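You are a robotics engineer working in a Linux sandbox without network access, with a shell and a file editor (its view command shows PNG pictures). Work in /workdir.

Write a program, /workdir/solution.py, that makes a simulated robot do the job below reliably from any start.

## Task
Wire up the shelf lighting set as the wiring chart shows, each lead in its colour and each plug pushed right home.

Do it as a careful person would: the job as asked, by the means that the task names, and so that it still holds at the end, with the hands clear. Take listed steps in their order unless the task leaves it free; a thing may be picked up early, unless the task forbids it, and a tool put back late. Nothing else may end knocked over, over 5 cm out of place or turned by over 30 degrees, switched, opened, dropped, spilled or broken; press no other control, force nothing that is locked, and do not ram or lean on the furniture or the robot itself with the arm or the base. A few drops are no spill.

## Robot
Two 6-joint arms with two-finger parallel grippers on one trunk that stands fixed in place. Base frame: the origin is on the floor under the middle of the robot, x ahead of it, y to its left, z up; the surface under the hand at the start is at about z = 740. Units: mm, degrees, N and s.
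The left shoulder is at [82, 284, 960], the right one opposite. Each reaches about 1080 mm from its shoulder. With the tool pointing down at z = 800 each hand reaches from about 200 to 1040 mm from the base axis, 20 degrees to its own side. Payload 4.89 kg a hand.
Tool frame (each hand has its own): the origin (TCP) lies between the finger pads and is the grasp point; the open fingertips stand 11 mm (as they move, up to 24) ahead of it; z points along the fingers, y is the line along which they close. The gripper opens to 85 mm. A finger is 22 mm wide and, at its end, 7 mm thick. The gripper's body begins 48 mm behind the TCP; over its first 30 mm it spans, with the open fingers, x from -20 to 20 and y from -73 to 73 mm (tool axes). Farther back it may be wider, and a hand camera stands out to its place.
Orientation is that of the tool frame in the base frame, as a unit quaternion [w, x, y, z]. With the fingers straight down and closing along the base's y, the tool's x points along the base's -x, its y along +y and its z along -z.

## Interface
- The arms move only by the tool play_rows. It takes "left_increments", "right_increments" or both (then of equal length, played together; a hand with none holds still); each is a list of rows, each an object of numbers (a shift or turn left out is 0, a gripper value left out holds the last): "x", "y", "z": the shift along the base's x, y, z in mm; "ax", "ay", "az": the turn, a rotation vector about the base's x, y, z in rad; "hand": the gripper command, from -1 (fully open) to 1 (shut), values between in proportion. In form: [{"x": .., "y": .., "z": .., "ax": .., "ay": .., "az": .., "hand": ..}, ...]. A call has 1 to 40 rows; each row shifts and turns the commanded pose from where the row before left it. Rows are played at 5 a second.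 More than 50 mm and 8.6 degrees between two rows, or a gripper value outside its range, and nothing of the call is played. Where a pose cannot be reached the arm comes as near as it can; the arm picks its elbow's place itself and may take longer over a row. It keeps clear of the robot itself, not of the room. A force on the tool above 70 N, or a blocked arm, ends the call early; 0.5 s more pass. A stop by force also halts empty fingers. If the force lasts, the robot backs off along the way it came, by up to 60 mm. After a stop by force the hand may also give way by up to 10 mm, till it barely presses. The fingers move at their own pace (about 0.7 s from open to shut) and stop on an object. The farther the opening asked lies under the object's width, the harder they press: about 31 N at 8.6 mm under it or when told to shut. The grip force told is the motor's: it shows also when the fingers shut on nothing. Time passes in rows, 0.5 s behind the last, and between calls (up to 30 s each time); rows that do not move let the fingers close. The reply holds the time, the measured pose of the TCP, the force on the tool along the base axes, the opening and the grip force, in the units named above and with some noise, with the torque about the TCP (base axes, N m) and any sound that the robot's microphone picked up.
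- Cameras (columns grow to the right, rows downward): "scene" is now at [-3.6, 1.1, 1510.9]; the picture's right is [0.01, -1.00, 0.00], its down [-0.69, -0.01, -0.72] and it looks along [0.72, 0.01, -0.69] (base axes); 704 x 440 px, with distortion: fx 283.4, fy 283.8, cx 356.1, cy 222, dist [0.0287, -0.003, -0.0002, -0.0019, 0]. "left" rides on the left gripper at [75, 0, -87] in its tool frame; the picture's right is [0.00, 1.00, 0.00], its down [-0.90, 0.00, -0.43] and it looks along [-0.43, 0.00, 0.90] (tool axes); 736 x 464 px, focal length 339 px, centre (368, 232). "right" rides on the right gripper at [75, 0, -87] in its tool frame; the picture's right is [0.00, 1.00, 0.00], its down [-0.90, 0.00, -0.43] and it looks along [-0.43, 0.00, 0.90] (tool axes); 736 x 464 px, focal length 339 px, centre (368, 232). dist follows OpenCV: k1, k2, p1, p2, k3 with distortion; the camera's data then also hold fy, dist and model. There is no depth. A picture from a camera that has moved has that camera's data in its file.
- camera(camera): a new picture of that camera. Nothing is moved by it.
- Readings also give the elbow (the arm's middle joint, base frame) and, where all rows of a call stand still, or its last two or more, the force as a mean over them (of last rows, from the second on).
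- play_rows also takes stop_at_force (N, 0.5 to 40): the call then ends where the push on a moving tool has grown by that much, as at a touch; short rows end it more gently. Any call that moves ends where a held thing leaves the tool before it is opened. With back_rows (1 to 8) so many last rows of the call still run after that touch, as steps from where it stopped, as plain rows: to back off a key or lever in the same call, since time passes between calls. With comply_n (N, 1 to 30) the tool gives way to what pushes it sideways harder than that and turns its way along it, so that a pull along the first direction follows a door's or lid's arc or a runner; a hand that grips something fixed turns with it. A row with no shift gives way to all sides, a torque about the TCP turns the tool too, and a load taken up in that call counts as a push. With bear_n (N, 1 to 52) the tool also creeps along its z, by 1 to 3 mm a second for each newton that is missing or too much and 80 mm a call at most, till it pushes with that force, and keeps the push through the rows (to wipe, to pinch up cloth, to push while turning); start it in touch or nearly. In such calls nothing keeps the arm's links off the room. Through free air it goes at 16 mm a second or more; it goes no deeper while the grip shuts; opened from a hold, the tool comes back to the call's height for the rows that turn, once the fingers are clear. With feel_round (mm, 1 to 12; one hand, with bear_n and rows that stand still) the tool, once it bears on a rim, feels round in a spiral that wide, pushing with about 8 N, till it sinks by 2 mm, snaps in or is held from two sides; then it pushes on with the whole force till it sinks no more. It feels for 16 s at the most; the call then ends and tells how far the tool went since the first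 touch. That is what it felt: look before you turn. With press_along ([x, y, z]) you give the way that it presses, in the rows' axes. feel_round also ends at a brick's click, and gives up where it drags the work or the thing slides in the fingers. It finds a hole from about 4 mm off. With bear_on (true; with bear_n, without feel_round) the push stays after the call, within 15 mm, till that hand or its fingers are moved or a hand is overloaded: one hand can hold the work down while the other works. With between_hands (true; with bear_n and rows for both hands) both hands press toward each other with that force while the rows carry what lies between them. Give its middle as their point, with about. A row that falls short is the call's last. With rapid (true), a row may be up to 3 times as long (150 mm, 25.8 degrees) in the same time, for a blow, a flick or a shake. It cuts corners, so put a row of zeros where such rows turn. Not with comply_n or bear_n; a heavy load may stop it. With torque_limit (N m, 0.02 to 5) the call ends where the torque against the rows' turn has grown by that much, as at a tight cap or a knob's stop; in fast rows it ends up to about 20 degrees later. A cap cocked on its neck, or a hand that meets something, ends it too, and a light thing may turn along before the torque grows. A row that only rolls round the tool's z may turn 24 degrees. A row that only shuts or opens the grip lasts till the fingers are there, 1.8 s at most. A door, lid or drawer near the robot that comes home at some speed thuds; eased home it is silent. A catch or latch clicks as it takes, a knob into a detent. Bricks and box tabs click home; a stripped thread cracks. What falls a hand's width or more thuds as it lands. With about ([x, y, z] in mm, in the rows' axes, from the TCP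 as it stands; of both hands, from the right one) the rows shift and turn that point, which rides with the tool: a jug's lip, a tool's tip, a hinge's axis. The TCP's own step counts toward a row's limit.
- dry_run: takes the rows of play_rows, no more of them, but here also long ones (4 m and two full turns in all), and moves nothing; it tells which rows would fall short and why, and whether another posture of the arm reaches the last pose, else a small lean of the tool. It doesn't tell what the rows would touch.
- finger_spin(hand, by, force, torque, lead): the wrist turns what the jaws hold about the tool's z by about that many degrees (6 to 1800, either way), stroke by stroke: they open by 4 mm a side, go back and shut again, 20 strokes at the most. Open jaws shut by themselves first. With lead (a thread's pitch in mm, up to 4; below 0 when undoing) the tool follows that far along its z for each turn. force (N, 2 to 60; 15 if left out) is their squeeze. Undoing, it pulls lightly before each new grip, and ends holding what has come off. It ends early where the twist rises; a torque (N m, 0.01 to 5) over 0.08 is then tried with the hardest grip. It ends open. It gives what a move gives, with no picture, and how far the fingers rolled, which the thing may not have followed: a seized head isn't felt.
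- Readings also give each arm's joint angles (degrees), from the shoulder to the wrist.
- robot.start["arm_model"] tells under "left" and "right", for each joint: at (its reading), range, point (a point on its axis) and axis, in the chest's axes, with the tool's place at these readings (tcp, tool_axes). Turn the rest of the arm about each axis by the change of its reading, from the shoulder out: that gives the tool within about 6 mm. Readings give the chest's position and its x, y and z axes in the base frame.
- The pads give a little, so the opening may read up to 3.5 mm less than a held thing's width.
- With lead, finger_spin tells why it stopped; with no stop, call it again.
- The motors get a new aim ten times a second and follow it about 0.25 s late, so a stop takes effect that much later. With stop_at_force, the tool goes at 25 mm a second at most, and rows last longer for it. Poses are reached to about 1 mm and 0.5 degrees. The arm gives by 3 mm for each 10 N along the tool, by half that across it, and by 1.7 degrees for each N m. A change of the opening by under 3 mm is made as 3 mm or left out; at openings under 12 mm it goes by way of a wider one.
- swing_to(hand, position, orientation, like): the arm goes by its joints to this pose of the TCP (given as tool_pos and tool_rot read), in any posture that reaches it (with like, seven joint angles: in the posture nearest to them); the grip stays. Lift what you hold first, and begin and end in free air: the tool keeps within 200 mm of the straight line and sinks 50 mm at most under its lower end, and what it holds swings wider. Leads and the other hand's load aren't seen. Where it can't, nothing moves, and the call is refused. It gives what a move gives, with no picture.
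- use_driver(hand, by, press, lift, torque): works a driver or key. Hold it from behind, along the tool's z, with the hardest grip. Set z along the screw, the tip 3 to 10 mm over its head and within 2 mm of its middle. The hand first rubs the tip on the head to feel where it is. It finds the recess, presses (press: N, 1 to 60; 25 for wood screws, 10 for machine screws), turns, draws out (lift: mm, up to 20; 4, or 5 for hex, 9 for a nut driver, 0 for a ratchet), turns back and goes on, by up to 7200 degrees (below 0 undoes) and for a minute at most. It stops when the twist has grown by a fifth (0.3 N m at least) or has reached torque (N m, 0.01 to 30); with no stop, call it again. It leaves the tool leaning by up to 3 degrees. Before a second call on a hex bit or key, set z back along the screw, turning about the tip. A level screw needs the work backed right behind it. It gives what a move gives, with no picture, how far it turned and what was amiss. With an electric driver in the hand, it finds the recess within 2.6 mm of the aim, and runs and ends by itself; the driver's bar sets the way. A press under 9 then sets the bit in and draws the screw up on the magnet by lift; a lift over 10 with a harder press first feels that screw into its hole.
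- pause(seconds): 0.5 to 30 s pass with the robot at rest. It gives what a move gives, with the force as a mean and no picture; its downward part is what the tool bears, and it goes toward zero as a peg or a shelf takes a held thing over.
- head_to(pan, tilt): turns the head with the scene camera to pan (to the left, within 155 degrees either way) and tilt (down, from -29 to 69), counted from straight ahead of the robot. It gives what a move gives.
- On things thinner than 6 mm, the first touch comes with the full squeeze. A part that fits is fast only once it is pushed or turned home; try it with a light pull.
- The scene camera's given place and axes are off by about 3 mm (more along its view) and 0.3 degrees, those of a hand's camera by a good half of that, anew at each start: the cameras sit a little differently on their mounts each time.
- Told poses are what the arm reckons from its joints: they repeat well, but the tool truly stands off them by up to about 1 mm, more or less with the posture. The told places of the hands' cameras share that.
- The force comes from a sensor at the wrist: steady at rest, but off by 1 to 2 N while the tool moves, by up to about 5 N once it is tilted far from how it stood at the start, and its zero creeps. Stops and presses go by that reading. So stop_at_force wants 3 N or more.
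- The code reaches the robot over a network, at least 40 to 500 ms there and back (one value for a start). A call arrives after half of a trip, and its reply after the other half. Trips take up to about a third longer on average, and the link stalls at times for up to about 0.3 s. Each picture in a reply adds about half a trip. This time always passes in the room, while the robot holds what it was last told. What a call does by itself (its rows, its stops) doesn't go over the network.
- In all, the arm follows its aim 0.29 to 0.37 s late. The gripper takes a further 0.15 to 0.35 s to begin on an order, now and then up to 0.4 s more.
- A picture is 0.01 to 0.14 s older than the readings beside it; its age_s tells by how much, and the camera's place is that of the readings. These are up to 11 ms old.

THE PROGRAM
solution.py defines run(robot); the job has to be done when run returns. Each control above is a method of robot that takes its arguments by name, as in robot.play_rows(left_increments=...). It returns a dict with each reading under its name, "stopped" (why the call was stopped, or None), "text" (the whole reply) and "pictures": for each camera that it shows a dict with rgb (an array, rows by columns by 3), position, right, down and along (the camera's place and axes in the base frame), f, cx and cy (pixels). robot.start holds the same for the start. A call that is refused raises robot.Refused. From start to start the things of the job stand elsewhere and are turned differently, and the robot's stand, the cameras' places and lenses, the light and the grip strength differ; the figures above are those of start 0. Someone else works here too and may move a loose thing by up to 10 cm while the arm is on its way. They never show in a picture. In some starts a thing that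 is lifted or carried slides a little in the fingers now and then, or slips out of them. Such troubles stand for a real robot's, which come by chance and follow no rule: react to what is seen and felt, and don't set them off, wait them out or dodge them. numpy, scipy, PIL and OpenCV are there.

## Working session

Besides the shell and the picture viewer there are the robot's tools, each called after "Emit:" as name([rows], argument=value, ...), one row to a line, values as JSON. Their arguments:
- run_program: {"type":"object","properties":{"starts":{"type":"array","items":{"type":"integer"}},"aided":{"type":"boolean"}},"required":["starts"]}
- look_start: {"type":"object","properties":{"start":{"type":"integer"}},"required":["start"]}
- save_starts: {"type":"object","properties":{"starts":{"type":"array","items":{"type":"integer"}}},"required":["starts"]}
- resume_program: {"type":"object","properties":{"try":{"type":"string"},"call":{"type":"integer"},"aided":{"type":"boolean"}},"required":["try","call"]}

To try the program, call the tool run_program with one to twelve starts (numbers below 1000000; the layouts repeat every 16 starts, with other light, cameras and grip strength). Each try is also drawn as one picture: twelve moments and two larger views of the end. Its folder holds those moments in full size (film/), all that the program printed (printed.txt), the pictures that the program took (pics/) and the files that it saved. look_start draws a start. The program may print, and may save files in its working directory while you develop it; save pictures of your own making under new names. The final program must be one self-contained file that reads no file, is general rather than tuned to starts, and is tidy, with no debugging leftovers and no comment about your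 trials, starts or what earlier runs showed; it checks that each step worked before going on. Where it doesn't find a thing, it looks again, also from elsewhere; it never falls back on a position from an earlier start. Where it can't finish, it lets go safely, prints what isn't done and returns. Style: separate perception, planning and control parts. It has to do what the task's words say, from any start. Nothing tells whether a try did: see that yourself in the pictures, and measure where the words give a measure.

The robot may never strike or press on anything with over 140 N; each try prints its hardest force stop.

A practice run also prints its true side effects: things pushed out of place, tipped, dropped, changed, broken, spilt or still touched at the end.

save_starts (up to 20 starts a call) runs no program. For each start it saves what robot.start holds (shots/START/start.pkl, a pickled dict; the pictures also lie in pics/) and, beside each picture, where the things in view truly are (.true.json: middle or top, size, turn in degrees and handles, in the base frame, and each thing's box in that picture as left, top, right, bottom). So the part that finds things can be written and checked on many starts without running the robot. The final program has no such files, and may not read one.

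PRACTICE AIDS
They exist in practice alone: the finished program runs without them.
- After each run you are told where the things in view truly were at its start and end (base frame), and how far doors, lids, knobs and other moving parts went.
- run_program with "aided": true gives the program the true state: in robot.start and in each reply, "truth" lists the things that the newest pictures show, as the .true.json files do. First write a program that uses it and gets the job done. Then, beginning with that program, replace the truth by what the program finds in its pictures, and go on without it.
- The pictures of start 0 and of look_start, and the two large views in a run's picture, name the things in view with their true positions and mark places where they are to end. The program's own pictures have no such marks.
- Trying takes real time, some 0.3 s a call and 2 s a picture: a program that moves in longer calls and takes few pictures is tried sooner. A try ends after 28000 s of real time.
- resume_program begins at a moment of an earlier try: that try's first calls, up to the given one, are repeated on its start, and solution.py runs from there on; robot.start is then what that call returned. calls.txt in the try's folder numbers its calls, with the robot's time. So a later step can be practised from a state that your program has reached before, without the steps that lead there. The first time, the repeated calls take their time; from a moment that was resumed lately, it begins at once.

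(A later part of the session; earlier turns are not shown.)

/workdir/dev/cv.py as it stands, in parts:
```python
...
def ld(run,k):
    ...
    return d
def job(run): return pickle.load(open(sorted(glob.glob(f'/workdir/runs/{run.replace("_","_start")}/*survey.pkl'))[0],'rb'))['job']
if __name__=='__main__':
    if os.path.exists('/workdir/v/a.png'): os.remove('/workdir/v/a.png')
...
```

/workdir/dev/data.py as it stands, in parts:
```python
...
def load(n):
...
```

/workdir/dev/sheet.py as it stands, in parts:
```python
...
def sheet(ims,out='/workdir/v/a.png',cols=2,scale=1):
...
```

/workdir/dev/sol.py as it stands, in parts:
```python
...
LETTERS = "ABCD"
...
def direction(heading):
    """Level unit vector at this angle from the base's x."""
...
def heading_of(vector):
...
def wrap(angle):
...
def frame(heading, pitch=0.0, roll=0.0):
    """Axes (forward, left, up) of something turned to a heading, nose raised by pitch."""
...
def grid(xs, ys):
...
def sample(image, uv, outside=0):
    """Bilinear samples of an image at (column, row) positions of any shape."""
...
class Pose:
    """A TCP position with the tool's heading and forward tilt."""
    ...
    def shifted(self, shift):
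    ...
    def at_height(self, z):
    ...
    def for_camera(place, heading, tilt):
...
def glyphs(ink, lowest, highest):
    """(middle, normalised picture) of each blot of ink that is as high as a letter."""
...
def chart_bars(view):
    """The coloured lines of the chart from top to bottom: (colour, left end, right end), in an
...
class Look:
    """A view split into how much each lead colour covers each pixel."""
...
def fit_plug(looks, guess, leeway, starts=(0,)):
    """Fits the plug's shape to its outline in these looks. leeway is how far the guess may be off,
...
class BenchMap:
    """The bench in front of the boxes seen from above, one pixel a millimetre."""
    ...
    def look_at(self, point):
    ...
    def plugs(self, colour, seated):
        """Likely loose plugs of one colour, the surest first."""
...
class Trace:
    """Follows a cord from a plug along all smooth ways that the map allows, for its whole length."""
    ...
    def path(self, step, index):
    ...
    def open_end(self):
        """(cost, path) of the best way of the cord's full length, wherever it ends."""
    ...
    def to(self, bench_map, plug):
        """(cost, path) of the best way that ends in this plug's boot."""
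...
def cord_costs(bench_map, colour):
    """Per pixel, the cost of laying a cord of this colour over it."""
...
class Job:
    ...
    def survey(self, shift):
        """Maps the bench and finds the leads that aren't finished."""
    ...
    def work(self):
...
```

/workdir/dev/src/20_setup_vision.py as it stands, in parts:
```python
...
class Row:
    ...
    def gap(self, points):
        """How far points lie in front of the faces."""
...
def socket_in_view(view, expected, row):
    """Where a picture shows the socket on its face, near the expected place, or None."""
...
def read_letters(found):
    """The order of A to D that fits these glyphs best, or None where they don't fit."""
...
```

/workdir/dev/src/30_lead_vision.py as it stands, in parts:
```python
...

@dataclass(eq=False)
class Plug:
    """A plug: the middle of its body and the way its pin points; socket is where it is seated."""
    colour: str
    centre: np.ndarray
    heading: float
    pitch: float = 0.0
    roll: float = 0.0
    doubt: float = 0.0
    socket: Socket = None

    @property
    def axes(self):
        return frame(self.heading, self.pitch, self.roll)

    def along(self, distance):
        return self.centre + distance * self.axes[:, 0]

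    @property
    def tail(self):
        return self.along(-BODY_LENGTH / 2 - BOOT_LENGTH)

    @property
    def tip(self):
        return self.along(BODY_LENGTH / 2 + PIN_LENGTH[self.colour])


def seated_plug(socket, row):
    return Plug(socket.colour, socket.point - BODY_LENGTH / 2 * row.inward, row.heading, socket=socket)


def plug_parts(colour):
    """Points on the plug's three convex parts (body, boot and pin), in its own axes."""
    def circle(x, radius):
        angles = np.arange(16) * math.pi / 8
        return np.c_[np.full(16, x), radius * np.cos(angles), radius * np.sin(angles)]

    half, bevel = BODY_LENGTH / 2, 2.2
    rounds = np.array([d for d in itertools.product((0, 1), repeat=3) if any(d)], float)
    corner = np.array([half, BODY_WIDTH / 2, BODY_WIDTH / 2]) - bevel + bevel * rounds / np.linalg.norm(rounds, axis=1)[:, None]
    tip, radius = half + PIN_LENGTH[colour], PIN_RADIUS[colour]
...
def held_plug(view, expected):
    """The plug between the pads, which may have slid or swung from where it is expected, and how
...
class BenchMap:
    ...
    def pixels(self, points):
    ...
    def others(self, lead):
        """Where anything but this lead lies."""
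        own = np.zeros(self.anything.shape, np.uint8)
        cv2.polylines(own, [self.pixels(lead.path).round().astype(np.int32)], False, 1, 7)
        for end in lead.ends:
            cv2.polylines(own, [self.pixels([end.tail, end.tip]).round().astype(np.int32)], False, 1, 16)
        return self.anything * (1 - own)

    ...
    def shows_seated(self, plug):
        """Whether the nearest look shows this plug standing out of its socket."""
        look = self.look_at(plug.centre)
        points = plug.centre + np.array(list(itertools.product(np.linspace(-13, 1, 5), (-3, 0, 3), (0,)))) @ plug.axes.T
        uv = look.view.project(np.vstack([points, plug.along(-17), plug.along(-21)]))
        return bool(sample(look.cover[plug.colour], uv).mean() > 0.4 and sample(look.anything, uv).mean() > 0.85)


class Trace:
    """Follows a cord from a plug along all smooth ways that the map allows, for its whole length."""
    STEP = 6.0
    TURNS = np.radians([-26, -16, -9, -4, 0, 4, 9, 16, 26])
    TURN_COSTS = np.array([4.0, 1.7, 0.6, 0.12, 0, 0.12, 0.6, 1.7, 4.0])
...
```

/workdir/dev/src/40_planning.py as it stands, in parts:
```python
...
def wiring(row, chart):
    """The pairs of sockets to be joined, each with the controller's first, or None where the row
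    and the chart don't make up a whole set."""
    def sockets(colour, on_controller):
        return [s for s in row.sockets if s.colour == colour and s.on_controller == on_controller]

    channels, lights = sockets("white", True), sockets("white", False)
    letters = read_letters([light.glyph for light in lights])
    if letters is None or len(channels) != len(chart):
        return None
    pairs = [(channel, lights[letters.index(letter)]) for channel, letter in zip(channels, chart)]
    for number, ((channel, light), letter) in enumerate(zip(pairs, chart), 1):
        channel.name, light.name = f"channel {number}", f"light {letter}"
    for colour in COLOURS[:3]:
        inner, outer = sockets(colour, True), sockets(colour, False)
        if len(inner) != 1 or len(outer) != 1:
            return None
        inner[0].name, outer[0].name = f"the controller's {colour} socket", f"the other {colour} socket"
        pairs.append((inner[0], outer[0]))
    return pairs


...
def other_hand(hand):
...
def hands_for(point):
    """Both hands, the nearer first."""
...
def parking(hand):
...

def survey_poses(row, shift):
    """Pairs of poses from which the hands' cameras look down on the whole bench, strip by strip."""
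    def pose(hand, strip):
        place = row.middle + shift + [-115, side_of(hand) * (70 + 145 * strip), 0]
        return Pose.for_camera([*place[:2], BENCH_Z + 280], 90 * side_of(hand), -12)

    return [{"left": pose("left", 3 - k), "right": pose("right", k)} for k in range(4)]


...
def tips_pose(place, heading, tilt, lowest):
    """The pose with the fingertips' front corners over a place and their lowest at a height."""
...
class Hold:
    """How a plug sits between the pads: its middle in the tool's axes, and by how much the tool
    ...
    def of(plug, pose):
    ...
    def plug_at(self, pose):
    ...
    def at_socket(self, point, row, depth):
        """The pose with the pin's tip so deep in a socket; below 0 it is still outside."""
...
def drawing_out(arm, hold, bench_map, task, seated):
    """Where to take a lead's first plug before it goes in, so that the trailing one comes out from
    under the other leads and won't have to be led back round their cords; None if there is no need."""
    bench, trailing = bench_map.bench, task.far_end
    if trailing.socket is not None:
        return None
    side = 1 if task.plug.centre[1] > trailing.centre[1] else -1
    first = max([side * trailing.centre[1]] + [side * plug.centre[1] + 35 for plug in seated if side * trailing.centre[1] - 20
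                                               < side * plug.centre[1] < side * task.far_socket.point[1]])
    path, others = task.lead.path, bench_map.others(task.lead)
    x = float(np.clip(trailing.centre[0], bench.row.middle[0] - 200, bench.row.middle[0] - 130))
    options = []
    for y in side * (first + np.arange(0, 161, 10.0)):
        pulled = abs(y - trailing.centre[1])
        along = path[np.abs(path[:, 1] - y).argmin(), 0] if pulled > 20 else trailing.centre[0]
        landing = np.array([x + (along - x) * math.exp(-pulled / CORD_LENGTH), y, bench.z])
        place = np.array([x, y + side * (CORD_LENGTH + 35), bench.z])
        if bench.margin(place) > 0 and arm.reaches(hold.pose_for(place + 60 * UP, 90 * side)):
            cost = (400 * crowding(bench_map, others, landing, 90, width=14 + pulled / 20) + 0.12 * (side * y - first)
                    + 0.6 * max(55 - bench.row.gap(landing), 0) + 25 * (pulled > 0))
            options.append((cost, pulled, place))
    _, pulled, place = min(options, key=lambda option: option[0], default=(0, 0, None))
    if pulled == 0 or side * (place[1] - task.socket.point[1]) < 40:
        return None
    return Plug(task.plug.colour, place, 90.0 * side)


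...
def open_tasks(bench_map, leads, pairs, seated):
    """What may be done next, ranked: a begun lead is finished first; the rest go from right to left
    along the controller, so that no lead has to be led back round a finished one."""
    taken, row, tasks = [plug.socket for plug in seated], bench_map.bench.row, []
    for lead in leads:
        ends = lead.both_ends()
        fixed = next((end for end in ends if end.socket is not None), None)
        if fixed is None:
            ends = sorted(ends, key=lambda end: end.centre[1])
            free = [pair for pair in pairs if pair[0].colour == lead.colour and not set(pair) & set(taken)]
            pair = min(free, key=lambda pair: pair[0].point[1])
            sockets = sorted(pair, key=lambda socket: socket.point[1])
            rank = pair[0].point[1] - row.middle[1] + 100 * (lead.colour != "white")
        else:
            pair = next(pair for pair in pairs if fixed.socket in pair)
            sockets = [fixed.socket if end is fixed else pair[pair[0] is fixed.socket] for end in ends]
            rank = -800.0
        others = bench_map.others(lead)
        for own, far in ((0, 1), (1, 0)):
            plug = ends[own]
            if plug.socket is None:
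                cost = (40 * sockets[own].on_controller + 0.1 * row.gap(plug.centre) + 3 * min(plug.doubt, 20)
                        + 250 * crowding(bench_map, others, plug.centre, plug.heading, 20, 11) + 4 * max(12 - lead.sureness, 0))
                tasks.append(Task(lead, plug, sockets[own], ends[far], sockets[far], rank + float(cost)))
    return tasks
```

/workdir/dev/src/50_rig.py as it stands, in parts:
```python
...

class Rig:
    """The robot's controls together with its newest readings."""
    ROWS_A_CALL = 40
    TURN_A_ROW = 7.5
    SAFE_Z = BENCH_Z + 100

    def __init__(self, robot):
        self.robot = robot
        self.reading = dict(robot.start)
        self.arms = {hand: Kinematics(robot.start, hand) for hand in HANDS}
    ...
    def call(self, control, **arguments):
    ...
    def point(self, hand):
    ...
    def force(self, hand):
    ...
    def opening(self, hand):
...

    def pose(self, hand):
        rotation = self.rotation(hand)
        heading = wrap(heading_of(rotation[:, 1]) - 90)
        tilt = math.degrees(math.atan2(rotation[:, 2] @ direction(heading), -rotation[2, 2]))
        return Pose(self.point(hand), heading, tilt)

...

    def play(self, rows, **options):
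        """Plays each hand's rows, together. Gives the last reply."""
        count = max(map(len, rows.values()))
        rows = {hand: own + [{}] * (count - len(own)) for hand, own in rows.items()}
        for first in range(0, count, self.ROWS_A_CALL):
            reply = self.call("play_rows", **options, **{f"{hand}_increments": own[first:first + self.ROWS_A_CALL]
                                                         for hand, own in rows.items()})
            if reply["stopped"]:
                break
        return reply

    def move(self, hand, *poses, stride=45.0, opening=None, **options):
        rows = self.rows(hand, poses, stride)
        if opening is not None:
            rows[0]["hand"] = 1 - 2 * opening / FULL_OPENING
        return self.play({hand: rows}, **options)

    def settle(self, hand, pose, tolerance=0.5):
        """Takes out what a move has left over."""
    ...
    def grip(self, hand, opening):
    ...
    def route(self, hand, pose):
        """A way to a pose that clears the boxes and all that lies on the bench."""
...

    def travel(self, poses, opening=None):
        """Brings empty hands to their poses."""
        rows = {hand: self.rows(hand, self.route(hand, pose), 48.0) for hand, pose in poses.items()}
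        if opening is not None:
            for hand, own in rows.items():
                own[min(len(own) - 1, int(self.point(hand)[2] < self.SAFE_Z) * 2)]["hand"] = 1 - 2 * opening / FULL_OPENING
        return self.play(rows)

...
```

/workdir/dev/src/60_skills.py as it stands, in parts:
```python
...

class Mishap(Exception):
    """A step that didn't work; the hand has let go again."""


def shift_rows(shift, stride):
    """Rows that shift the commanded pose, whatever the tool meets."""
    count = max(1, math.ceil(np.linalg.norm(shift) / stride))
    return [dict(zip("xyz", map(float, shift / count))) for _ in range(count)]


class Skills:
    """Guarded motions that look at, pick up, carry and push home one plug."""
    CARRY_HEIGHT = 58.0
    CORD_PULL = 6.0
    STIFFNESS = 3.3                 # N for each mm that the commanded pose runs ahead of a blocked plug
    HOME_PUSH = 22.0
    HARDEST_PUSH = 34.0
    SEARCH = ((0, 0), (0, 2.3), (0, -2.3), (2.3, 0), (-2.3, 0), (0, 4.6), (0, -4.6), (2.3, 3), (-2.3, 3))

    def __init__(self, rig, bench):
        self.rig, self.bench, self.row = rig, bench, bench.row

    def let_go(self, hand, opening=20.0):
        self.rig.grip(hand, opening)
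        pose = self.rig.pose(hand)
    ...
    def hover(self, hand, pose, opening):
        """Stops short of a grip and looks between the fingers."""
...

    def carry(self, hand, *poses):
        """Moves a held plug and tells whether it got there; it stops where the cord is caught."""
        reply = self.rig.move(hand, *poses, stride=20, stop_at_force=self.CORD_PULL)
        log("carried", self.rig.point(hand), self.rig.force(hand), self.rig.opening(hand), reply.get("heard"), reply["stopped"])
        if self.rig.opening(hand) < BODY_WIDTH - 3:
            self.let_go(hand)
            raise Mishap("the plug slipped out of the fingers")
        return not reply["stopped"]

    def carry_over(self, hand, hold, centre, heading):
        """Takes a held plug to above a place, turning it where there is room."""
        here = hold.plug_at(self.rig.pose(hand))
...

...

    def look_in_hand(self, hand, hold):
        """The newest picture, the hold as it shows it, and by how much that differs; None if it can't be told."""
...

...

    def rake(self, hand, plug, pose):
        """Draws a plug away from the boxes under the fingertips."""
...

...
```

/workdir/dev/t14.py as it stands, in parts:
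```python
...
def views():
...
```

View /workdir/v/a.png

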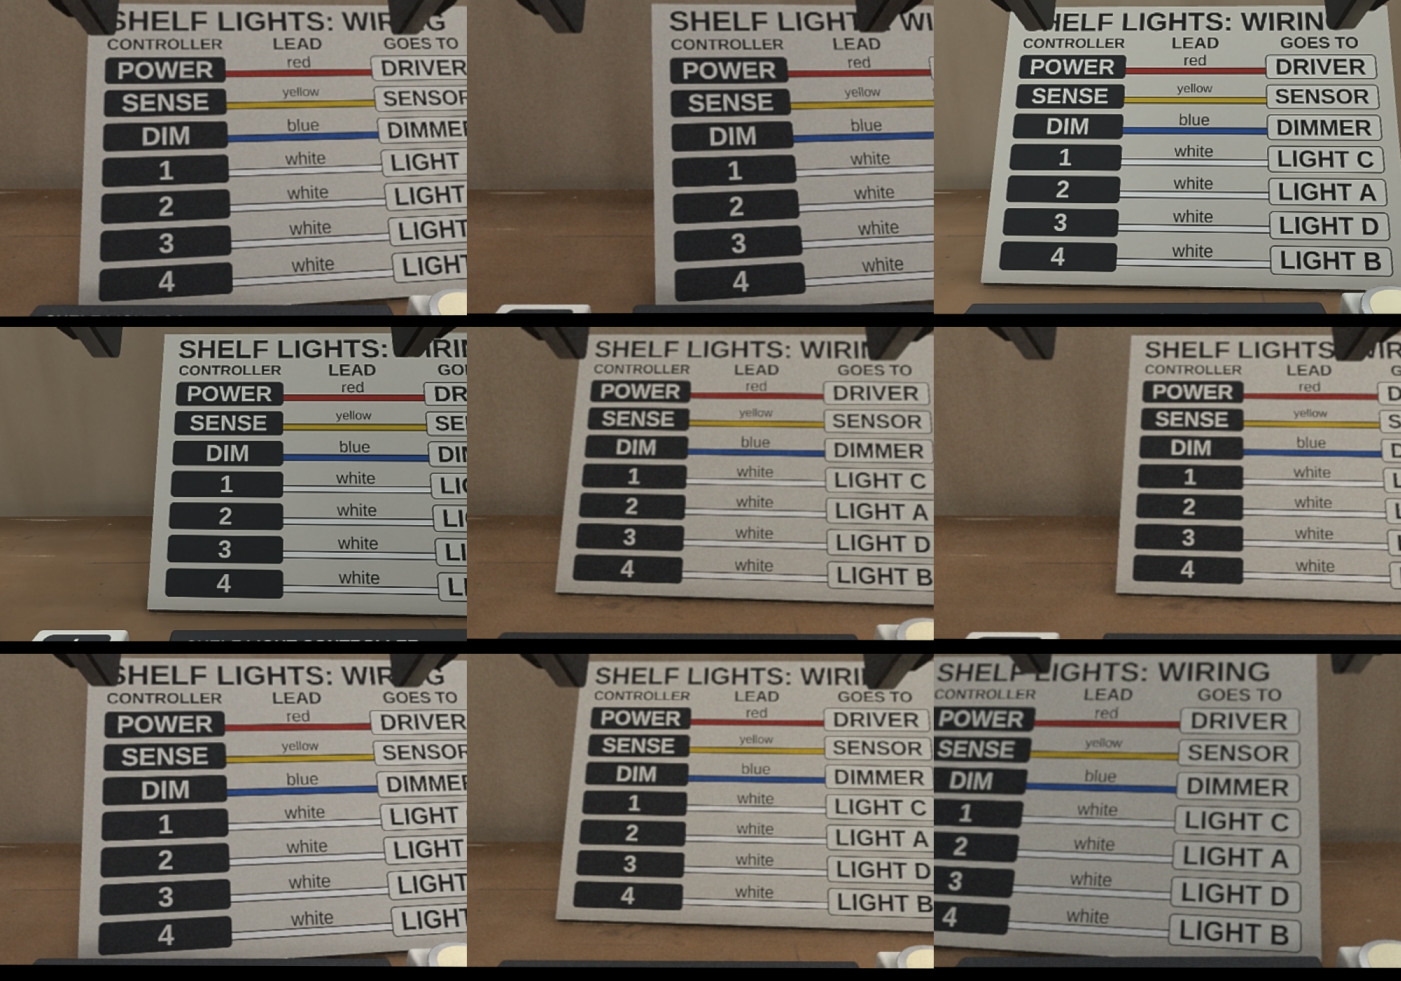

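```bash
cd /workdir/dev; cat > t15.py <<'F'
import sol,cv2,numpy as np,math
from sol import *
from t14 import views
from sheet import sheet
ims=[]
def rc(view):
    bars, picture = chart_bars(view)
    if bars is None:
        return None
    grey = picture.astype(np.float32).mean(-1)
    start, down, across = bars[2][2], bars[2][2] - bars[1][2], bars[2][2] - bars[2][1]
    found = [];cs=[]
    for _ in LETTERS:
        start = start + down
        offsets = grid(np.linspace(-0.6, 0.6, 60), np.linspace(0.04, 0.85, 200))
        cell = sample(grey, start + offsets[..., :1] * down + offsets[..., 1:] * across, 255)
        cs.append(cell)
        ink = 1 - cell / cv2.morphologyEx(cell, cv2.MORPH_CLOSE, np.ones((15, 15), np.uint8)).clip(1)
        word = sorted((g for g in glyphs(ink, 15, 32) if abs(g[0][1] - 30) < 15), key=lambda g: g[0][0])
        print([int(g[0][0]) for g in word],end=' ')
        if not word: break
        miss = (word[-1][0][1] - 29.5) / 50
        start, down = start + miss * down, down * (1 + 0.5 * miss)
    print()
    ims.append(np.dstack([np.vstack(cs).astype(np.uint8)]*3))
for f,v in views():
    if v.place[2]<950: continue
    rc(v)
sheet(ims,cols=7)
F
python t15.py
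```

```text
[12, 53, 82, 107, 141] [13, 55, 86, 112, 148] [14, 58, 89, 116, 154] [61, 94, 121, 160] 
[13, 53, 83, 108, 142] [15, 57, 87, 113, 150] [15, 60, 91, 118, 156] [63, 96, 123, 163] 
[13, 57, 89, 117, 155] [14, 60, 93, 122, 163] [15, 62, 96, 126, 168] [16, 65, 101, 131, 175] 
[13, 57, 89, 117, 155] [14, 60, 93, 122, 163] [15, 62, 96, 126, 169] [16, 65, 100, 131, 176] 
[15, 59, 91, 119, 157] [16, 62, 95, 124, 165] [17, 65, 99, 128, 171] [19, 68, 103, 134, 178] 
[14, 58, 89, 117, 155] [14, 60, 93, 122, 162] [15, 61, 96, 125, 168] [15, 64, 99, 130, 174] 
[10, 51, 80, 105, 139] [10, 53, 83, 109, 145] [10, 54, 85, 112, 149] [55, 88, 116, 155] 
[13, 57, 89, 117, 156] [15, 61, 94, 123, 163] [16, 63, 98, 127, 169] [18, 67, 102, 133, 177] 
[14, 59, 93, 121, 161] [15, 62, 97, 128, 170] [16, 66, 102, 133, 178] [18, 69, 107, 139, 184] 
[12, 58, 91, 120, 159] [12, 59, 94, 124, 167] [12, 61, 97, 128, 172] [11, 62, 100, 133, 179] 
[13, 54, 83, 108, 142] [15, 57, 88, 114, 150] [16, 60, 91, 118, 156] [63, 96, 124, 163] 
[14, 58, 90, 118, 156] [16, 61, 95, 124, 165] [17, 64, 99, 128, 171] [19, 68, 104, 134, 178] 
[12, 57, 90, 119, 159] [12, 59, 94, 124, 166] [11, 60, 96, 127, 172] [10, 61, 98, 131, 178] 
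[14, 60, 93, 122, 162] [17, 64, 98, 129, 171] [18, 67, 103, 134, 179] [20, 71, 109, 141, 186] 
```

View /workdir/v/a.png

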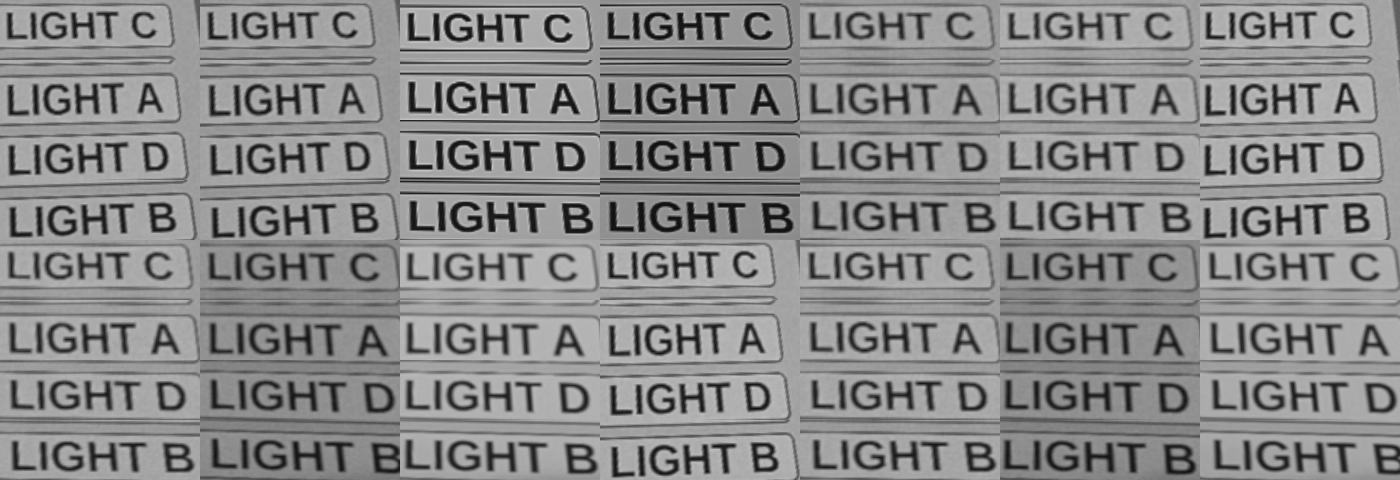

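```bash
cd /workdir/dev; ls ../shots/13/pics; python -c "
import json
for t in json.load(open('/workdir/shots/13/pics/000_scene.true.json'))[9:13] if isinstance(json.load(open('/workdir/shots/13/pics/000_scene.true.json')),list) else [json.load(open('/workdir/shots/13/pics/000_scene.true.json'))]: print(str(t)[:1500])"
cat > t16.py <<'F'
import sol,numpy as np,time,glob,os,sys
from sol import *
from cv import ld
np.set_printoptions(precision=1,suppress=True,linewidth=200)
def surveys(run): return [int(os.path.basename(f)[:3]) for f in sorted(glob.glob(f'/workdir/runs/{run.replace("_","_start")}/*survey.pkl'))]
def bmap(run,k):
    d=ld(run,k);b=d['job']['bench'];return d,BenchMap([Look(v,b) for v in d['views']],b)
if __name__=='__main__':
  for run,ks in (('011_13',(25,33,37,41)),('011_0',(67,)),('011_7',(66,)),('011_13',(66,))):
    for k in ks:
        d,m=bmap(run,k);j=d['job'];layer=cord_costs(m,'white')
        seated=[p for p in j['seated'] if p.colour=='white'];loose=m.plugs('white',j['seated'])
        ends=seated+loose[:4];t0=time.time()
        T=[Trace(m,layer,e) for e in ends]
        print(run,k,'%.2f s'%(time.time()-t0),[e.socket.name if e.socket else (e.centre[:2].round(),round(e.doubt)) for e in ends])
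        print(np.array([[min(t.to(m,e)[0],999) for e in ends]+[t.open_end()[0]] for t in T]).round().astype(int))
        out=[]
        for p in j['seated']:
            f,q=fit_plug([m.look_at(p.centre)],p,(6,1.5,.5,2,1,3),starts=(0,-5,-10))
            out.append('%.1f/%.2f'%((f.centre-p.centre)[0],q))
        print(out)
F
python t16.py
```

```text
000_left.json
000_left.png
000_left.true.json
000_right.json
000_right.png
000_right.true.json
000_scene.json
000_scene.png
000_scene.true.json
{'time_s': 0.0, 'things': [{'name': 'red lead', 'centre': [671.0, 409.0, 743.0], 'corners': [[659.0, 649.0, 746.0], [683.0, 170.0, 746.0], [683.0, 170.0, 746.0], [659.0, 649.0, 746.0]], 'top_z': 747.0, 'box': [238, 229, 353, 244]}, {'name': 'red plug', 'centre': [658.0, 670.0, 746.0], 'size': [13.0, 13.0, 46.0], 'yaw': 3.0, 'tilt': 90, 'foot_top_z': [740.0, 753.0], 'box': [227, 227, 238, 231]}, {'name': 'red plug', 'centre': [684.0, 148.0, 746.0], 'size': [13.0, 13.0, 46.0], 'yaw': -177.0, 'tilt': 90, 'foot_top_z': [740.0, 753.0], 'box': [353, 242, 365, 246]}, {'name': 'yellow lead', 'centre': [825.0, 411.0, 743.0], 'corners': [[772.0, 643.0, 746.0], [886.0, 180.0, 747.0], [886.0, 180.0, 747.0], [772.0, 643.0, 746.0]], 'top_z': 747.0, 'box': [252, 208, 361, 216]}, {'name': 'yellow plug', 'centre': [768.0, 666.0, 746.0], 'size': [13.0, 13.0, 51.0], 'yaw': 9.0, 'tilt': 90, 'foot_top_z': [740.0, 753.0], 'box': [241, 210, 252, 214]}, {'name': 'yellow plug', 'centre': [887.0, 157.0, 747.0], 'size': [13.0, 13.0, 51.0], 'yaw': -177.0, 'tilt': 89, 'foot_top_z': [740.0, 753.0], 'box': [361, 208, 372, 212]}, {'name': 'blue lead', 'centre': [872.0, 236.0, 743.0], 'corners': [[864.0, 476.0, 746.0], [881.0, -3.0, 746.0], [881.0, -3.0, 746.0], [864.0, 476.0, 746.0]], 'top_z': 747.0, 'box': [296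, 204, 402, 216]}, {'name': 'blue plug', 'centre': [863.0, 500.0, 746.0], 'size': [13.0, 13.0, 51.0], 'yaw': 2.0, 'tilt': 90, 'foot_top_z': [740.0, 753.0], 'box': [286, 201, 296, 205]}, {'name': 'blu
011_13 25 0.44 s ['light B', 'channel 4', 'light D', 'channel 3', 'light A', (array([822., 326.]), 0), (array([642., 482.]), 0), (array([669., -43.]), 0), (array([767.,   8.]), 19)]
[[999  31 999 154 435 999 999 999 999  21]
 [ 29 640  33 999 101 999 999 999 999  19]
 [999  31 999  18 479 125 999 999 999  14]
 [178  41  19 138  41 999 999 999 999  12]
 [999  96 999  40 622 999 999 999 999  21]
 [999 999 117 999 999 999 999 999 566  13]
 [999 999 999 999 999 999 999   6 660   5]
 [999 999 999 999 999 999   6 999 999   5]
 [541 874 999 452 290 999 999 999 999  51]]
['-1.1/1.00', '-2.2/0.90', '-2.2/1.00', '-0.8/0.97', '-0.3/0.95']
011_13 33 0.48 s ['light B', 'channel 4', 'light D', 'channel 3', 'light A', 'light C', (array([822., 326.]), 0), (array([646., 340.]), 0), (array([777.,   6.]), 17)]
[[999  35 999 180 501 999 999  20 999  11]
 [ 24 999  31 999 632  25 999 999 212  17]
 [999  32 999  19 515 999 123 394 999  14]
 [190 999  19 999 766  95 999 999 999  12]
 [999 109 999  36 642 999 999  17 999  16]
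 [999  32 999  89 509 999  23   9 999   8]
 [462 999 109 999 999  24 999 999 999  13]
 [ 25 103 289 387  17   8 999 999 570   7]
 [999  86 999 200 187 999 999 999 999  40]]
['-0.9/0.98', '-2.2/0.93', '-1.5/1.00', '-2.9/0.95', '-0.9/0.95', '-0.5/1.00']
011_13 37 0.48 s ['light B', 'channel 4', 'light D', 'channel 3', 'light A', 'light C', 'channel 1', (array([646., 341.]), 0), (array([775.,   2.]), 18)]
[[999  36 999 188 542 999 498  19 999  12]
 [ 22 999  29 999 628  26 999 999 999  16]
 [999  31 999  19 502 999 394 432 999  14]
 [222 999  18 999 827  96 999 999 999  13]
 [999  52 999  34 557 999 454  23 999  20]
 [999  27 999  39 497 999 453  10 999   9]
 [460 999 186 999 999  30 999 999 999  24]
 [ 20 581 301 999  43   9 999 999 790   8]
 [319 573 999 999 115 999 999 999 999  51]]
['-0.7/1.00', '-1.4/0.90', '-2.3/1.00', '-1.3/0.98', '-0.3/0.95', '-1.3/1.00', '-1.8/0.91']
011_13 41 0.54 s ['light B', 'channel 4', 'light D', 'channel 3', 'light A', 'light C', 'channel 1', 'channel 2', (array([712., 102.]), 10), (array([722., 125.]), 15), (array([773.,   4.]), 19)]
[[999 221 999 150 999 999  86  27 999 999 999  12]
 [ 29 999  32 999 659  18 999 999 999 999 253  16]
 [999  32 999  19 523 999 154  79 999 999 999  12]
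 [148 999  21 999 666  15 999 999 999 999 999  11]
 [999  31 999  27 534 999  83  23 999 999 999  20]
 [999  18 999  13 499 999  72  13 999 999 999   8]
 [ 37 999 187 999 673  26 999 999 333  46 249  21]
 [ 25 686  80 999  95  14 999 999 999 999 729   8]
 [999 999 999 999 999 999 999 999  53 128 999  47]
 [245 999 780 999 999 124 999 999 999 999 999  52]
 [999 999 999 999 999 999 999 999 999 649 213  44]]
['-0.8/1.00', '-1.8/0.93', '-1.9/1.00', '-2.1/0.98', '-0.9/0.98', '-0.7/1.00', '-1.6/0.95', '-1.7/0.90']
011_0 67 0.57 s ['light B', 'channel 4', 'light D', 'channel 3', 'light A', 'channel 2', 'light C', 'channel 1', (array([821.,   2.]), 14), (array([ 812., -109.]), 14), (array([819.,  42.]), 15)]
[[999 956 999 469 999 256 999 238 355 999  83  26]
 [968 659 999 999 231 999 999 999 999  97 999  27]
 [999 996 999 380 999  65 999  21 671 999  91  13]
 [533 533 548 999  50 999  67 999 999 178 999  26]
 [999 207 999  67 999  19 999  21  94 605  99  18]
 [325 488 482 999  19 999  16 999 999 362 999  14]
 [999 220 999  76 999  19 999  14 149 999  90  13]
 [449 502  21 999  21 999  14 999 999 438 999  12]
 [447 999 780 999 999 999 115 999 999 999 999  38]
 [999 778 999 999 486 999 999 999 786  87 999  22]
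 [999 999 396 999 999 999 398 999 999 999 999  25]]
['-0.7/1.00', '-1.2/0.85', '-0.4/1.00', '-0.9/1.00', '0.0/1.00', '-0.6/1.00', '0.1/1.00', '-2.1/0.93', '0.1/0.87', '-2.2/0.68', '-1.7/0.55', '1.1/0.44', '-1.5/0.70', '-1.7/0.53']
011_7 66 0.63 s ['light B', 'channel 4', 'light D', 'channel 3', 'light A', 'channel 2', 'light C', 'channel 1', (array([ 738., -222.]), 9), (array([ 737., -159.]), 13), (array([ 745., -102.]), 15), (array([819., -78.]), 15)]
[[999 152 999 165 923  92 999  38 999 999 999 963  13]
 [ 29 999 896 999 660 999 153 999 999 999 999 999  25]
 [999 135 999  10 999 126 999 365 999 507 392  23   7]
 [738 999   9 999 999 999 492 999 999 999 999 999   7]
 [999 999 999 999 999 999 999 713 999 999 999 999  60]
 [101 999 598 999 675 999  13 999 999 999 999 999  11]
 [999 190 999 106 846  14 999  13 999 999 999 331  11]
 [ 37 999 622 999 656 999  14 999 999 999 999 999  10]
 [751 214 999  70 171 153 999 261 999 922 908 245  55]
 [999 879 999 721 374 525 999 565  50 604 703 145  45]
 [999 999 391 999 999 999 408 999 999 999 999 999  22]
 [763 999  24 999 999 999 566 999 999 999 999 999  14]]
['-0.6/0.92', '-1.0/0.87', '-0.6/0.95', '-1.2/0.68', '-0.7/0.95', '-1.6/0.80', '-0.6/1.00', '-1.2/1.00', '0.1/0.89', '-1.8/0.60', '-1.8/0.57', '-2.9/0.48', '-1.6/0.85', '-1.6/0.59']
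011_13 66 0.51 s ['light B', 'channel 4', 'light D', 'channel 3', 'light A', 'light C', 'channel 1', 'channel 2', (array([712., 101.]), 10), (array([722., 124.]), 14)]
[[999 246 999 148 999 999  89  26 999 999  11]
 [ 26 999  31 999 678  19 999 999 999 999  17]
 [999  32 999  19 527 999 148  73 999 999  13]
 [162 999  19 999 730  14 999 999 999 999   9]
 [999  81 999  30 624 999  88  25 999 999  22]
 [999  19 999  14 497 999  73  12 999 999   8]
 [ 36 999 179 999 680  25 999 999 183  35  20]
 [ 28 789  77 999 153  13 999 999 999 999   8]
 [999 999 999 999 999 999 999 999  52 128  47]
 [310 999 770 999 999 122 999 999 999 999  51]]
['-1.3/1.00', '-1.5/1.00', '-1.9/1.00', '-3.4/1.00', '-1.6/1.00', '-0.8/1.00', '-2.3/0.88', '-1.7/1.00', '-2.2/0.86', '-2.9/0.47', '-2.5/0.62', '0.6/0.49', '-1.8/0.82', '-2.5/0.56']
```

```bash
cd /workdir/dev; cp -r src src_v1; python - <<'F'
import re
def sub(path,old,new):
    s=open(path).read(); assert s.count(old)==1,(path,old[:60],s.count(old)); open(path,'w').write(s.replace(old,new))
def between(path,start,end,new):
    s=open(path).read(); a=s.index(start); b=len(s) if end is None else s.index(end,a); open(path,'w').write(s[:a]+new+s[b:])

p='src/20_setup_vision.py'
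between(p,"        offsets = grid(np.linspace(-0.6, 0.6, 60)",None,'''        offsets = grid(np.linspace(-0.6, 0.6, 60), np.arange(220) * 0.004)
        cell = sample(grey, start + offsets[..., :1] * down + offsets[..., 1:] * across, 255)
        ink = 1 - cell / cv2.morphologyEx(cell, cv2.MORPH_CLOSE, np.ones((15, 15), np.uint8)).clip(1)
        word = sorted((g for g in glyphs(ink, 15, 32) if abs(g[0][1] - 30) < 15), key=lambda g: g[0][0])
        if len(word) < 3 or word[-1][0][0] < 142:
            return None
        (column, line), letter = word[-1]
        found.append(letter)
        miss = (line - 29.5) / 50
        start, down, across = start + miss * down, down * (1 + 0.5 * miss), across * column / 162
    return read_letters(found)
''')

p='src/30_lead_vision.py'
sub(p,'''        cv2.polylines(own, [self.pixels(lead.path).round().astype(np.int32)], False, 1, 7)
''','''        cv2.polylines(own, [self.pixels(path).round().astype(np.int32) for path in lead.paths], False, 1, 7)
''')
sub(p,'''        return bool(sample(look.cover[plug.colour], uv).mean() > 0.4 and sample(look.anything, uv).mean() > 0.85)
''','''        return bool(sample(look.cover[plug.colour], uv).mean() > 0.4 and sample(look.anything, uv).mean() > 0.85)

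    def crept_out(self, plug):
        """By how much the nearest look shows a seated plug standing off its socket; 0 if it can't tell."""
        seen, quality = fit_plug([self.look_at(plug.centre)], plug, (6, 1.5, 0.5, 2, 1, 3), starts=(0, -5, -10))
        return float((plug.centre - seen.centre) @ self.bench.row.inward) if quality > 0.45 else 0.0
''')
between(p,"@dataclass(eq=False)\nclass Lead:",None,'''@dataclass(eq=False)
class Lead:
    """A lead with its one or two found ends and the cord's way from each of them. sureness is by
    how much any other pairing of these ends fits worse."""
    colour: str
    ends: list
    paths: list
    sureness: float = 0.0

    @property
    def sure(self):
        return len(self.ends) == 2 and self.sureness > 15

    def path_from(self, end):
        return self.paths[self.ends.index(end)] if end in self.ends else self.paths[0][::-1]

    def both_ends(self):
        """Its two plugs; one that wasn't found is guessed from the path, with endless doubt."""
        if len(self.ends) == 2:
            return self.ends
        path = self.paths[0]
        heading = heading_of(path[-1] - path[-4])
        centre = np.r_[path[-1], BENCH_Z + BODY_WIDTH / 2] + (BODY_LENGTH / 2 + BOOT_LENGTH) * direction(heading)
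        return self.ends + [Plug(self.colour, centre, heading, doubt=np.inf)]

    def note_move(self, end, moved):
        self.ends[self.ends.index(end)] = moved


UNTRACED_COST = 45.0            # a cord can't be followed through a tangle, so that says little
OPEN_END_COST = 28.0
LOST_LEAD_COST = 150.0


def stray_cost(plug):
    """The cost of leaving a plug out of all leads."""
    return np.inf if plug.socket is not None else max(0.0, 48 - 6 * plug.doubt)


def pair_ends(ends, free, costs, count):
    """All ways to make up to count leads of the free ends, as (cost, pairs), the best first. costs
    has (i, j) for two ends and (i, i) for a lead whose other end wasn't found."""
    if not count or not free:
        return [(LOST_LEAD_COST * count + sum(stray_cost(ends[k]) for k in free), [])]
    first, rest = free[0], free[1:]
    ways = [(total + stray_cost(ends[first]), pairs) for total, pairs in pair_ends(ends, rest, costs, count)]
    for other in free:
        if (first, other) in costs:
            ways += [(total + costs[first, other], [(first, other)] + pairs)
                     for total, pairs in pair_ends(ends, [k for k in rest if k != other], costs, count - 1)]
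    return sorted(ways, key=lambda way: way[0])[:12]


def known_pairs(ends, earlier):
    """{(i, j): sureness} of the earlier leads that were sure and whose ends still lie where they lay."""
    def index_of(old):
        distances = [np.linalg.norm(end.centre - old.centre) + abs(wrap(end.heading - old.heading)) / 2
                     if end.socket is old.socket else np.inf for end in ends]
        return int(np.argmin(distances)) if min(distances, default=np.inf) < 22 else None

    known = {}
    for lead in earlier:
        pair = {index_of(end) for end in lead.ends}
        if lead.sure and len(pair - {None}) == 2 and not any(pair & set(other) for other in known):
            known[tuple(sorted(pair))] = lead.sureness
    return known


def find_leads(bench_map, colour, count, started, seated, earlier):
    """The count unfinished leads of one colour, of which these started ends are seated. Leads that
    haven't moved keep their pairing; the rest is paired by the cords and by what is left over."""
    loose = bench_map.plugs(colour, seated)
    wanted = 2 * count - len(started)
    ends = started + loose[:wanted] + [plug for plug in loose[wanted:wanted + 3] if plug.doubt < 14]
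    chosen = known_pairs(ends, [lead for lead in earlier if lead.colour == colour])
    free = [k for k in range(len(ends)) if not any(k in pair for pair in chosen)]
    layer = cord_costs(bench_map, colour)
    traces = [Trace(bench_map, layer, end) for end in ends]
    open_ends = [trace.open_end() for trace in traces]
    costs = {(k, k): open_ends[k][0] + ends[k].doubt + OPEN_END_COST for k in free}
    paths = {(k, k): [open_ends[k][1]] for k in free}
    for i, j in list(chosen) + [(i, j) for i, j in itertools.combinations(free, 2) if ends[j].socket is None]:
        (there, path), (back, back_path) = traces[i].to(bench_map, ends[j]), traces[j].to(bench_map, ends[i])
        path = path if there <= back else back_path[::-1]
        traced = min(there, back) < max(open_ends[i][0], open_ends[j][0]) + UNTRACED_COST
        paths[i, j] = [path, path[::-1]] if traced else [open_ends[i][1], open_ends[j][1]]
        if np.linalg.norm(ends[i].tail - ends[j].tail) < CORD_LENGTH + 25:
            costs[i, j] = min(there, back, UNTRACED_COST) + ends[i].doubt + ends[j].doubt
    ways = pair_ends(ends, free, costs, max(count - len(chosen), 0))
    for pair in ways[0][1]:
        chosen[pair] = next((total for total, pairs in ways if pair not in pairs), np.inf) - ways[0][0]
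    return [Lead(colour, [ends[k] for k in sorted(set(pair))], paths[pair], sureness) for pair, sureness in chosen.items()]
''')

p='src/40_planning.py'
sub(p,"    path, others = task.lead.path, bench_map.others(task.lead)","    path, others = task.lead.path_from(trailing), bench_map.others(task.lead)")
sub(p,'''    letters = read_letters([light.glyph for light in lights])
    if letters is None or len(channels) != len(chart):
        return None
''','''    letters = read_letters([light.glyph for light in lights])
    if letters is None or len(channels) != len(chart):
        return None
''')
sub(p,'''    taken, row, tasks = [plug.socket for plug in seated], bench_map.bench.row, []
''','''    taken, row, tasks = [plug.socket for plug in seated], bench_map.bench.row, []
    in_doubt = {lead.colour for lead in leads if lead.ends[0].socket is not None and not lead.sure}
''')
sub(p,'''            rank = pair[0].point[1] - row.middle[1] + 100 * (lead.colour != "white")
''','''            rank = pair[0].point[1] - row.middle[1] + 100 * (lead.colour != "white") + 1500 * (lead.colour in in_doubt)
''')
sub(p,'''    along the controller, so that no lead has to be led back round a finished one."""''','''    along the controller, so that no lead has to be led back round a finished one. While a begun
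    lead's other end is in doubt, others of its colour wait, lest they be mixed up."""''')
sub(p,'''def survey_poses(row, shift):''','''def socket_search_poses(shift):
    """Pairs of poses from which the hands' cameras look ahead along the bench, stretch by stretch."""
    return [{hand: Pose(np.array([840.0, first - 160 * k, BENCH_Z + 144]) + shift, 0, 45)
             for hand, first in zip(HANDS, (600, -40))} for k in range(4)]


def chart_poses(row):
    """Poses from which a hand's camera may see the chart behind the boxes, the likeliest first."""
    return [Pose.for_camera(row.middle + offset, 0, 56.6) for offset in
            ((-135, -20, 211), (-135, -100, 200), (-165, 60, 230), (-135, -220, 211), (-135, 180, 211), (-230, -40, 250))]


def survey_poses(row, shift):''')

p='src/50_rig.py'
sub(p,'''class Rig:
''','''class Mishap(Exception):
    """A step that didn't work."""


class Rig:
''')
between(p,"    def play(self, rows","    def move(",'''    def play(self, rows, **options):
        """Plays each hand's rows, together, till a call stops or falls short. Gives the last reply."""
        count = max(map(len, rows.values()))
        rows = {hand: own + [{}] * (count - len(own)) for hand, own in rows.items()}
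        for first in range(0, count, self.ROWS_A_CALL):
            batch = {hand: own[first:first + self.ROWS_A_CALL] for hand, own in rows.items()}
            goals = {hand: self.point(hand) + [sum(row.get(axis, 0) for row in own) for axis in "xyz"]
                     for hand, own in batch.items()}
            reply = self.call("play_rows", **options, **{f"{hand}_increments": own for hand, own in batch.items()})
            if reply["stopped"] or any(np.linalg.norm(self.point(hand) - goal) > 12 for hand, goal in goals.items()):
                break
        return reply

''')
between(p,"    def travel(self",None,'''    def arrived(self, hand, pose):
        here = self.pose(hand)
        return np.linalg.norm(here.point - pose.point) < 8 and abs(wrap(here.heading - pose.heading)) < 5

    def drawn_in(self, hand):
        """The hand's pose moved towards its shoulder: a way round poses that are out of reach."""
        here = self.pose(hand)
        return here.shifted(80 * direction(heading_of(self.arms[hand].points[0] - here.point)))

    def travel(self, poses, opening=None):
        """Brings empty hands to their poses and tells whether they got there."""
        for attempt in range(4):
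            if attempt:
                ways = {hand: self.drawn_in(hand) for hand in poses}
                self.play({hand: self.rows(hand, [way.at_height(max(way.point[2], self.SAFE_Z))], 30.0)
                           for hand, way in ways.items()})
            rows = {hand: self.rows(hand, self.route(hand, pose), 48.0) for hand, pose in poses.items()}
            if opening is not None:
                for hand, own in rows.items():
                    own[min(len(own) - 1, int(self.point(hand)[2] < self.SAFE_Z) * 2)]["hand"] = 1 - 2 * opening / FULL_OPENING
            self.play(rows)
            poses = {hand: pose for hand, pose in poses.items() if not self.arrived(hand, pose)}
            if not poses:
                return True
            log("SHORT", {hand: (self.point(hand), pose.point) for hand, pose in poses.items()})
        return False

    def bring(self, hand, pose, opening):
        """Brings one empty hand to a pose, the other keeping out of its way."""
        other = other_hand(hand)
        if not self.arrived(other, parking(other)):
            self.travel({other: parking(other)})
        if not self.travel({hand: pose}, opening):
            raise Mishap("the arm doesn't get there")
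''')

p='src/60_skills.py'
between(p,"class Mishap(Exception):","def shift_rows",'''class CordCaught(Mishap):
    """A held plug can't be taken any farther."""


''')
between(p,"    def carry(self, hand","    def carry_over",'''    def holds_plug(self, hand):
        return abs(self.rig.opening(hand) - BODY_WIDTH) < 2.5 and self.rig.grip_force(hand) > 8

    def carry(self, hand, *poses):
        """Moves a held plug and tells whether it got there; it stops where the cord is caught."""
        rig = self.rig
        for _ in range(3):
            reply = rig.move(hand, *poses, stride=20, stop_at_force=self.CORD_PULL)
            log("carried", rig.point(hand), rig.force(hand), rig.opening(hand), rig.grip_force(hand), reply.get("heard"), reply["stopped"])
            if not self.holds_plug(hand):
                self.let_go(hand)
                raise Mishap("the plug slipped out of the fingers")
            if reply["stopped"] or rig.arrived(hand, poses[-1]):
                return not reply["stopped"]
            log("SHORT carry")
            poses = (rig.drawn_in(hand), poses[-1])
        return False

''')
between(p,"    def look_in_hand","    def rake(",'''    def check_hold(self, view, hand, hold):
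        """The hold as a picture shows it, provided that the plug still sits well in the fingers."""
        pose = self.rig.pose(hand)
        expected = hold.plug_at(pose)
        plug, sharpness = held_plug(view, expected)
        log("held", (plug.centre - expected.centre) @ frame(plug.heading), "pitch %.0f sharp %.2f" % (plug.pitch - expected.pitch, sharpness),
            looks=[Look(view, self.bench)], plug=plug, expected=expected)
        slip = np.linalg.norm(plug.centre - expected.centre)
        if sharpness < 0.45 or slip > 4 or abs(plug.pitch - expected.pitch) > 7:
            raise Mishap("the plug has slid in the fingers")
        return Hold.of(plug, pose) if slip > 1.6 else hold

    def plug_in(self, hand, hold, socket):
        """Takes a held plug to its socket, pushes it home and lets go. After a mishap the hand may
        still hold it."""
        rig, row = self.rig, self.row
        before = hold.at_socket(socket.point, row, -14)
        if not (self.carry_over(hand, hold, socket.point - 85 * row.inward, row.heading)
                and self.carry(hand, before.at_height(rig.point(hand)[2]), before)):
            raise CordCaught("the cord is caught")
        rig.settle(hand, before)
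        view = rig.view(hand)
        hold = self.check_hold(view, hand, hold)
        seen = socket_in_view(view, socket.point, row)
        log("socket", None if seen is None else seen - socket.point)
        aim = socket.point if seen is None else socket.point + ((seen - socket.point) @ row.leftward) * row.leftward
        for aside, up in self.SEARCH:
            rig.settle(hand, hold.at_socket(aim + aside * row.leftward + up * UP, row, -4))
            if self.push_home(hand, hold):
                self.let_go(hand)
                return
            if not self.holds_plug(hand):
                break
        self.carry(hand, rig.pose(hand).shifted(-15 * row.inward))
        raise Mishap("the plug doesn't go into its socket")

    def push_home(self, hand, hold):
        """Pushes a plug straight ahead, each step only as far as the force allows. If it snaps home the
        hand eases off, and if not it comes back."""
        rig, inward = self.rig, self.row.inward
        rest, length = rig.force(hand), PIN_LENGTH[hold.colour]
        travel, depth, push, snapped = 0.0, 0.0, 0.0, False
        for _ in range(12):
            wanted = self.HARDEST_PUSH if depth > 1.3 and not snapped else self.HOME_PUSH
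            if push > wanted - 2.5 or depth > length + (2 if snapped else 5):
                break
            step = max((wanted - push) / self.STIFFNESS, 0.8)
            snapped |= "snap" in str(rig.play({hand: shift_rows(step * inward, 2.5) + [{}, {}]}).get("heard"))
            travel += step
            depth, push = -self.row.gap(hold.plug_at(rig.pose(hand)).tip), (rest - rig.force(hand)) @ inward
            log(" push", "%.1f: depth %.1f force %.1f" % (travel, depth, push), rig.force(hand) - rest, rig.reading.get("heard") if snapped else None)
        home = snapped or (length - 2.5 < depth < length + 1 and push > self.HOME_PUSH)
        back = max(push - 4, 0.1) / self.STIFFNESS if home else travel
        rig.play({hand: shift_rows(-back * inward, 2.5) + [{}]})
        return home

    def socket_is_empty(self, socket):
        hand = hands_for(socket.point)[0]
        self.rig.bring(hand, Pose(socket.point - 55 * self.row.inward + 120 * UP, self.row.heading, 45), FULL_OPENING)
        return socket_in_view(self.rig.view(hand), socket.point, self.row) is not None

    def press_again(self, plug, crept):
        """Grips a plug that has crept out of its socket and pushes it home."""
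        rig, hand = self.rig, hands_for(plug.centre)[0]
        plug = replace(plug, centre=plug.centre - crept * self.row.inward)
        pose = tips_pose(plug.along(BODY_LENGTH / 2 - 7), plug.heading, 13, plug.centre[2] - 3)
        self.hover(hand, pose, 20.0)
        if not rig.move(hand, pose, stride=4, stop_at_force=5)["stopped"]:
            rig.grip(hand, 0)
            if self.holds_plug(hand):
                self.push_home(hand, Hold.of(plug, rig.pose(hand)))
        self.let_go(hand)

''')
sub(p,"    HOME_PUSH = 22.0\n","    HOME_PUSH = 24.0\n")
p='src/50_rig.py'
sub(p,'''    def pose(self, hand):
''','''    def grip_force(self, hand):
        return float(self.reading[f"{hand}_gripper_force"])

    def pose(self, hand):
''')
F
grep -n "heard" ../runs/011_start0/log.txt | head -2; grep -h snap ../runs/011_start0/log.txt | head -2
```

```text
[50]  push 16.0: depth 8.3 force 11.2 [-11.2   0.    2.4] snap 
[149]  push 16.0: depth 6.5 force 17.2 [-17.2   1.5   5.1] snap 
```

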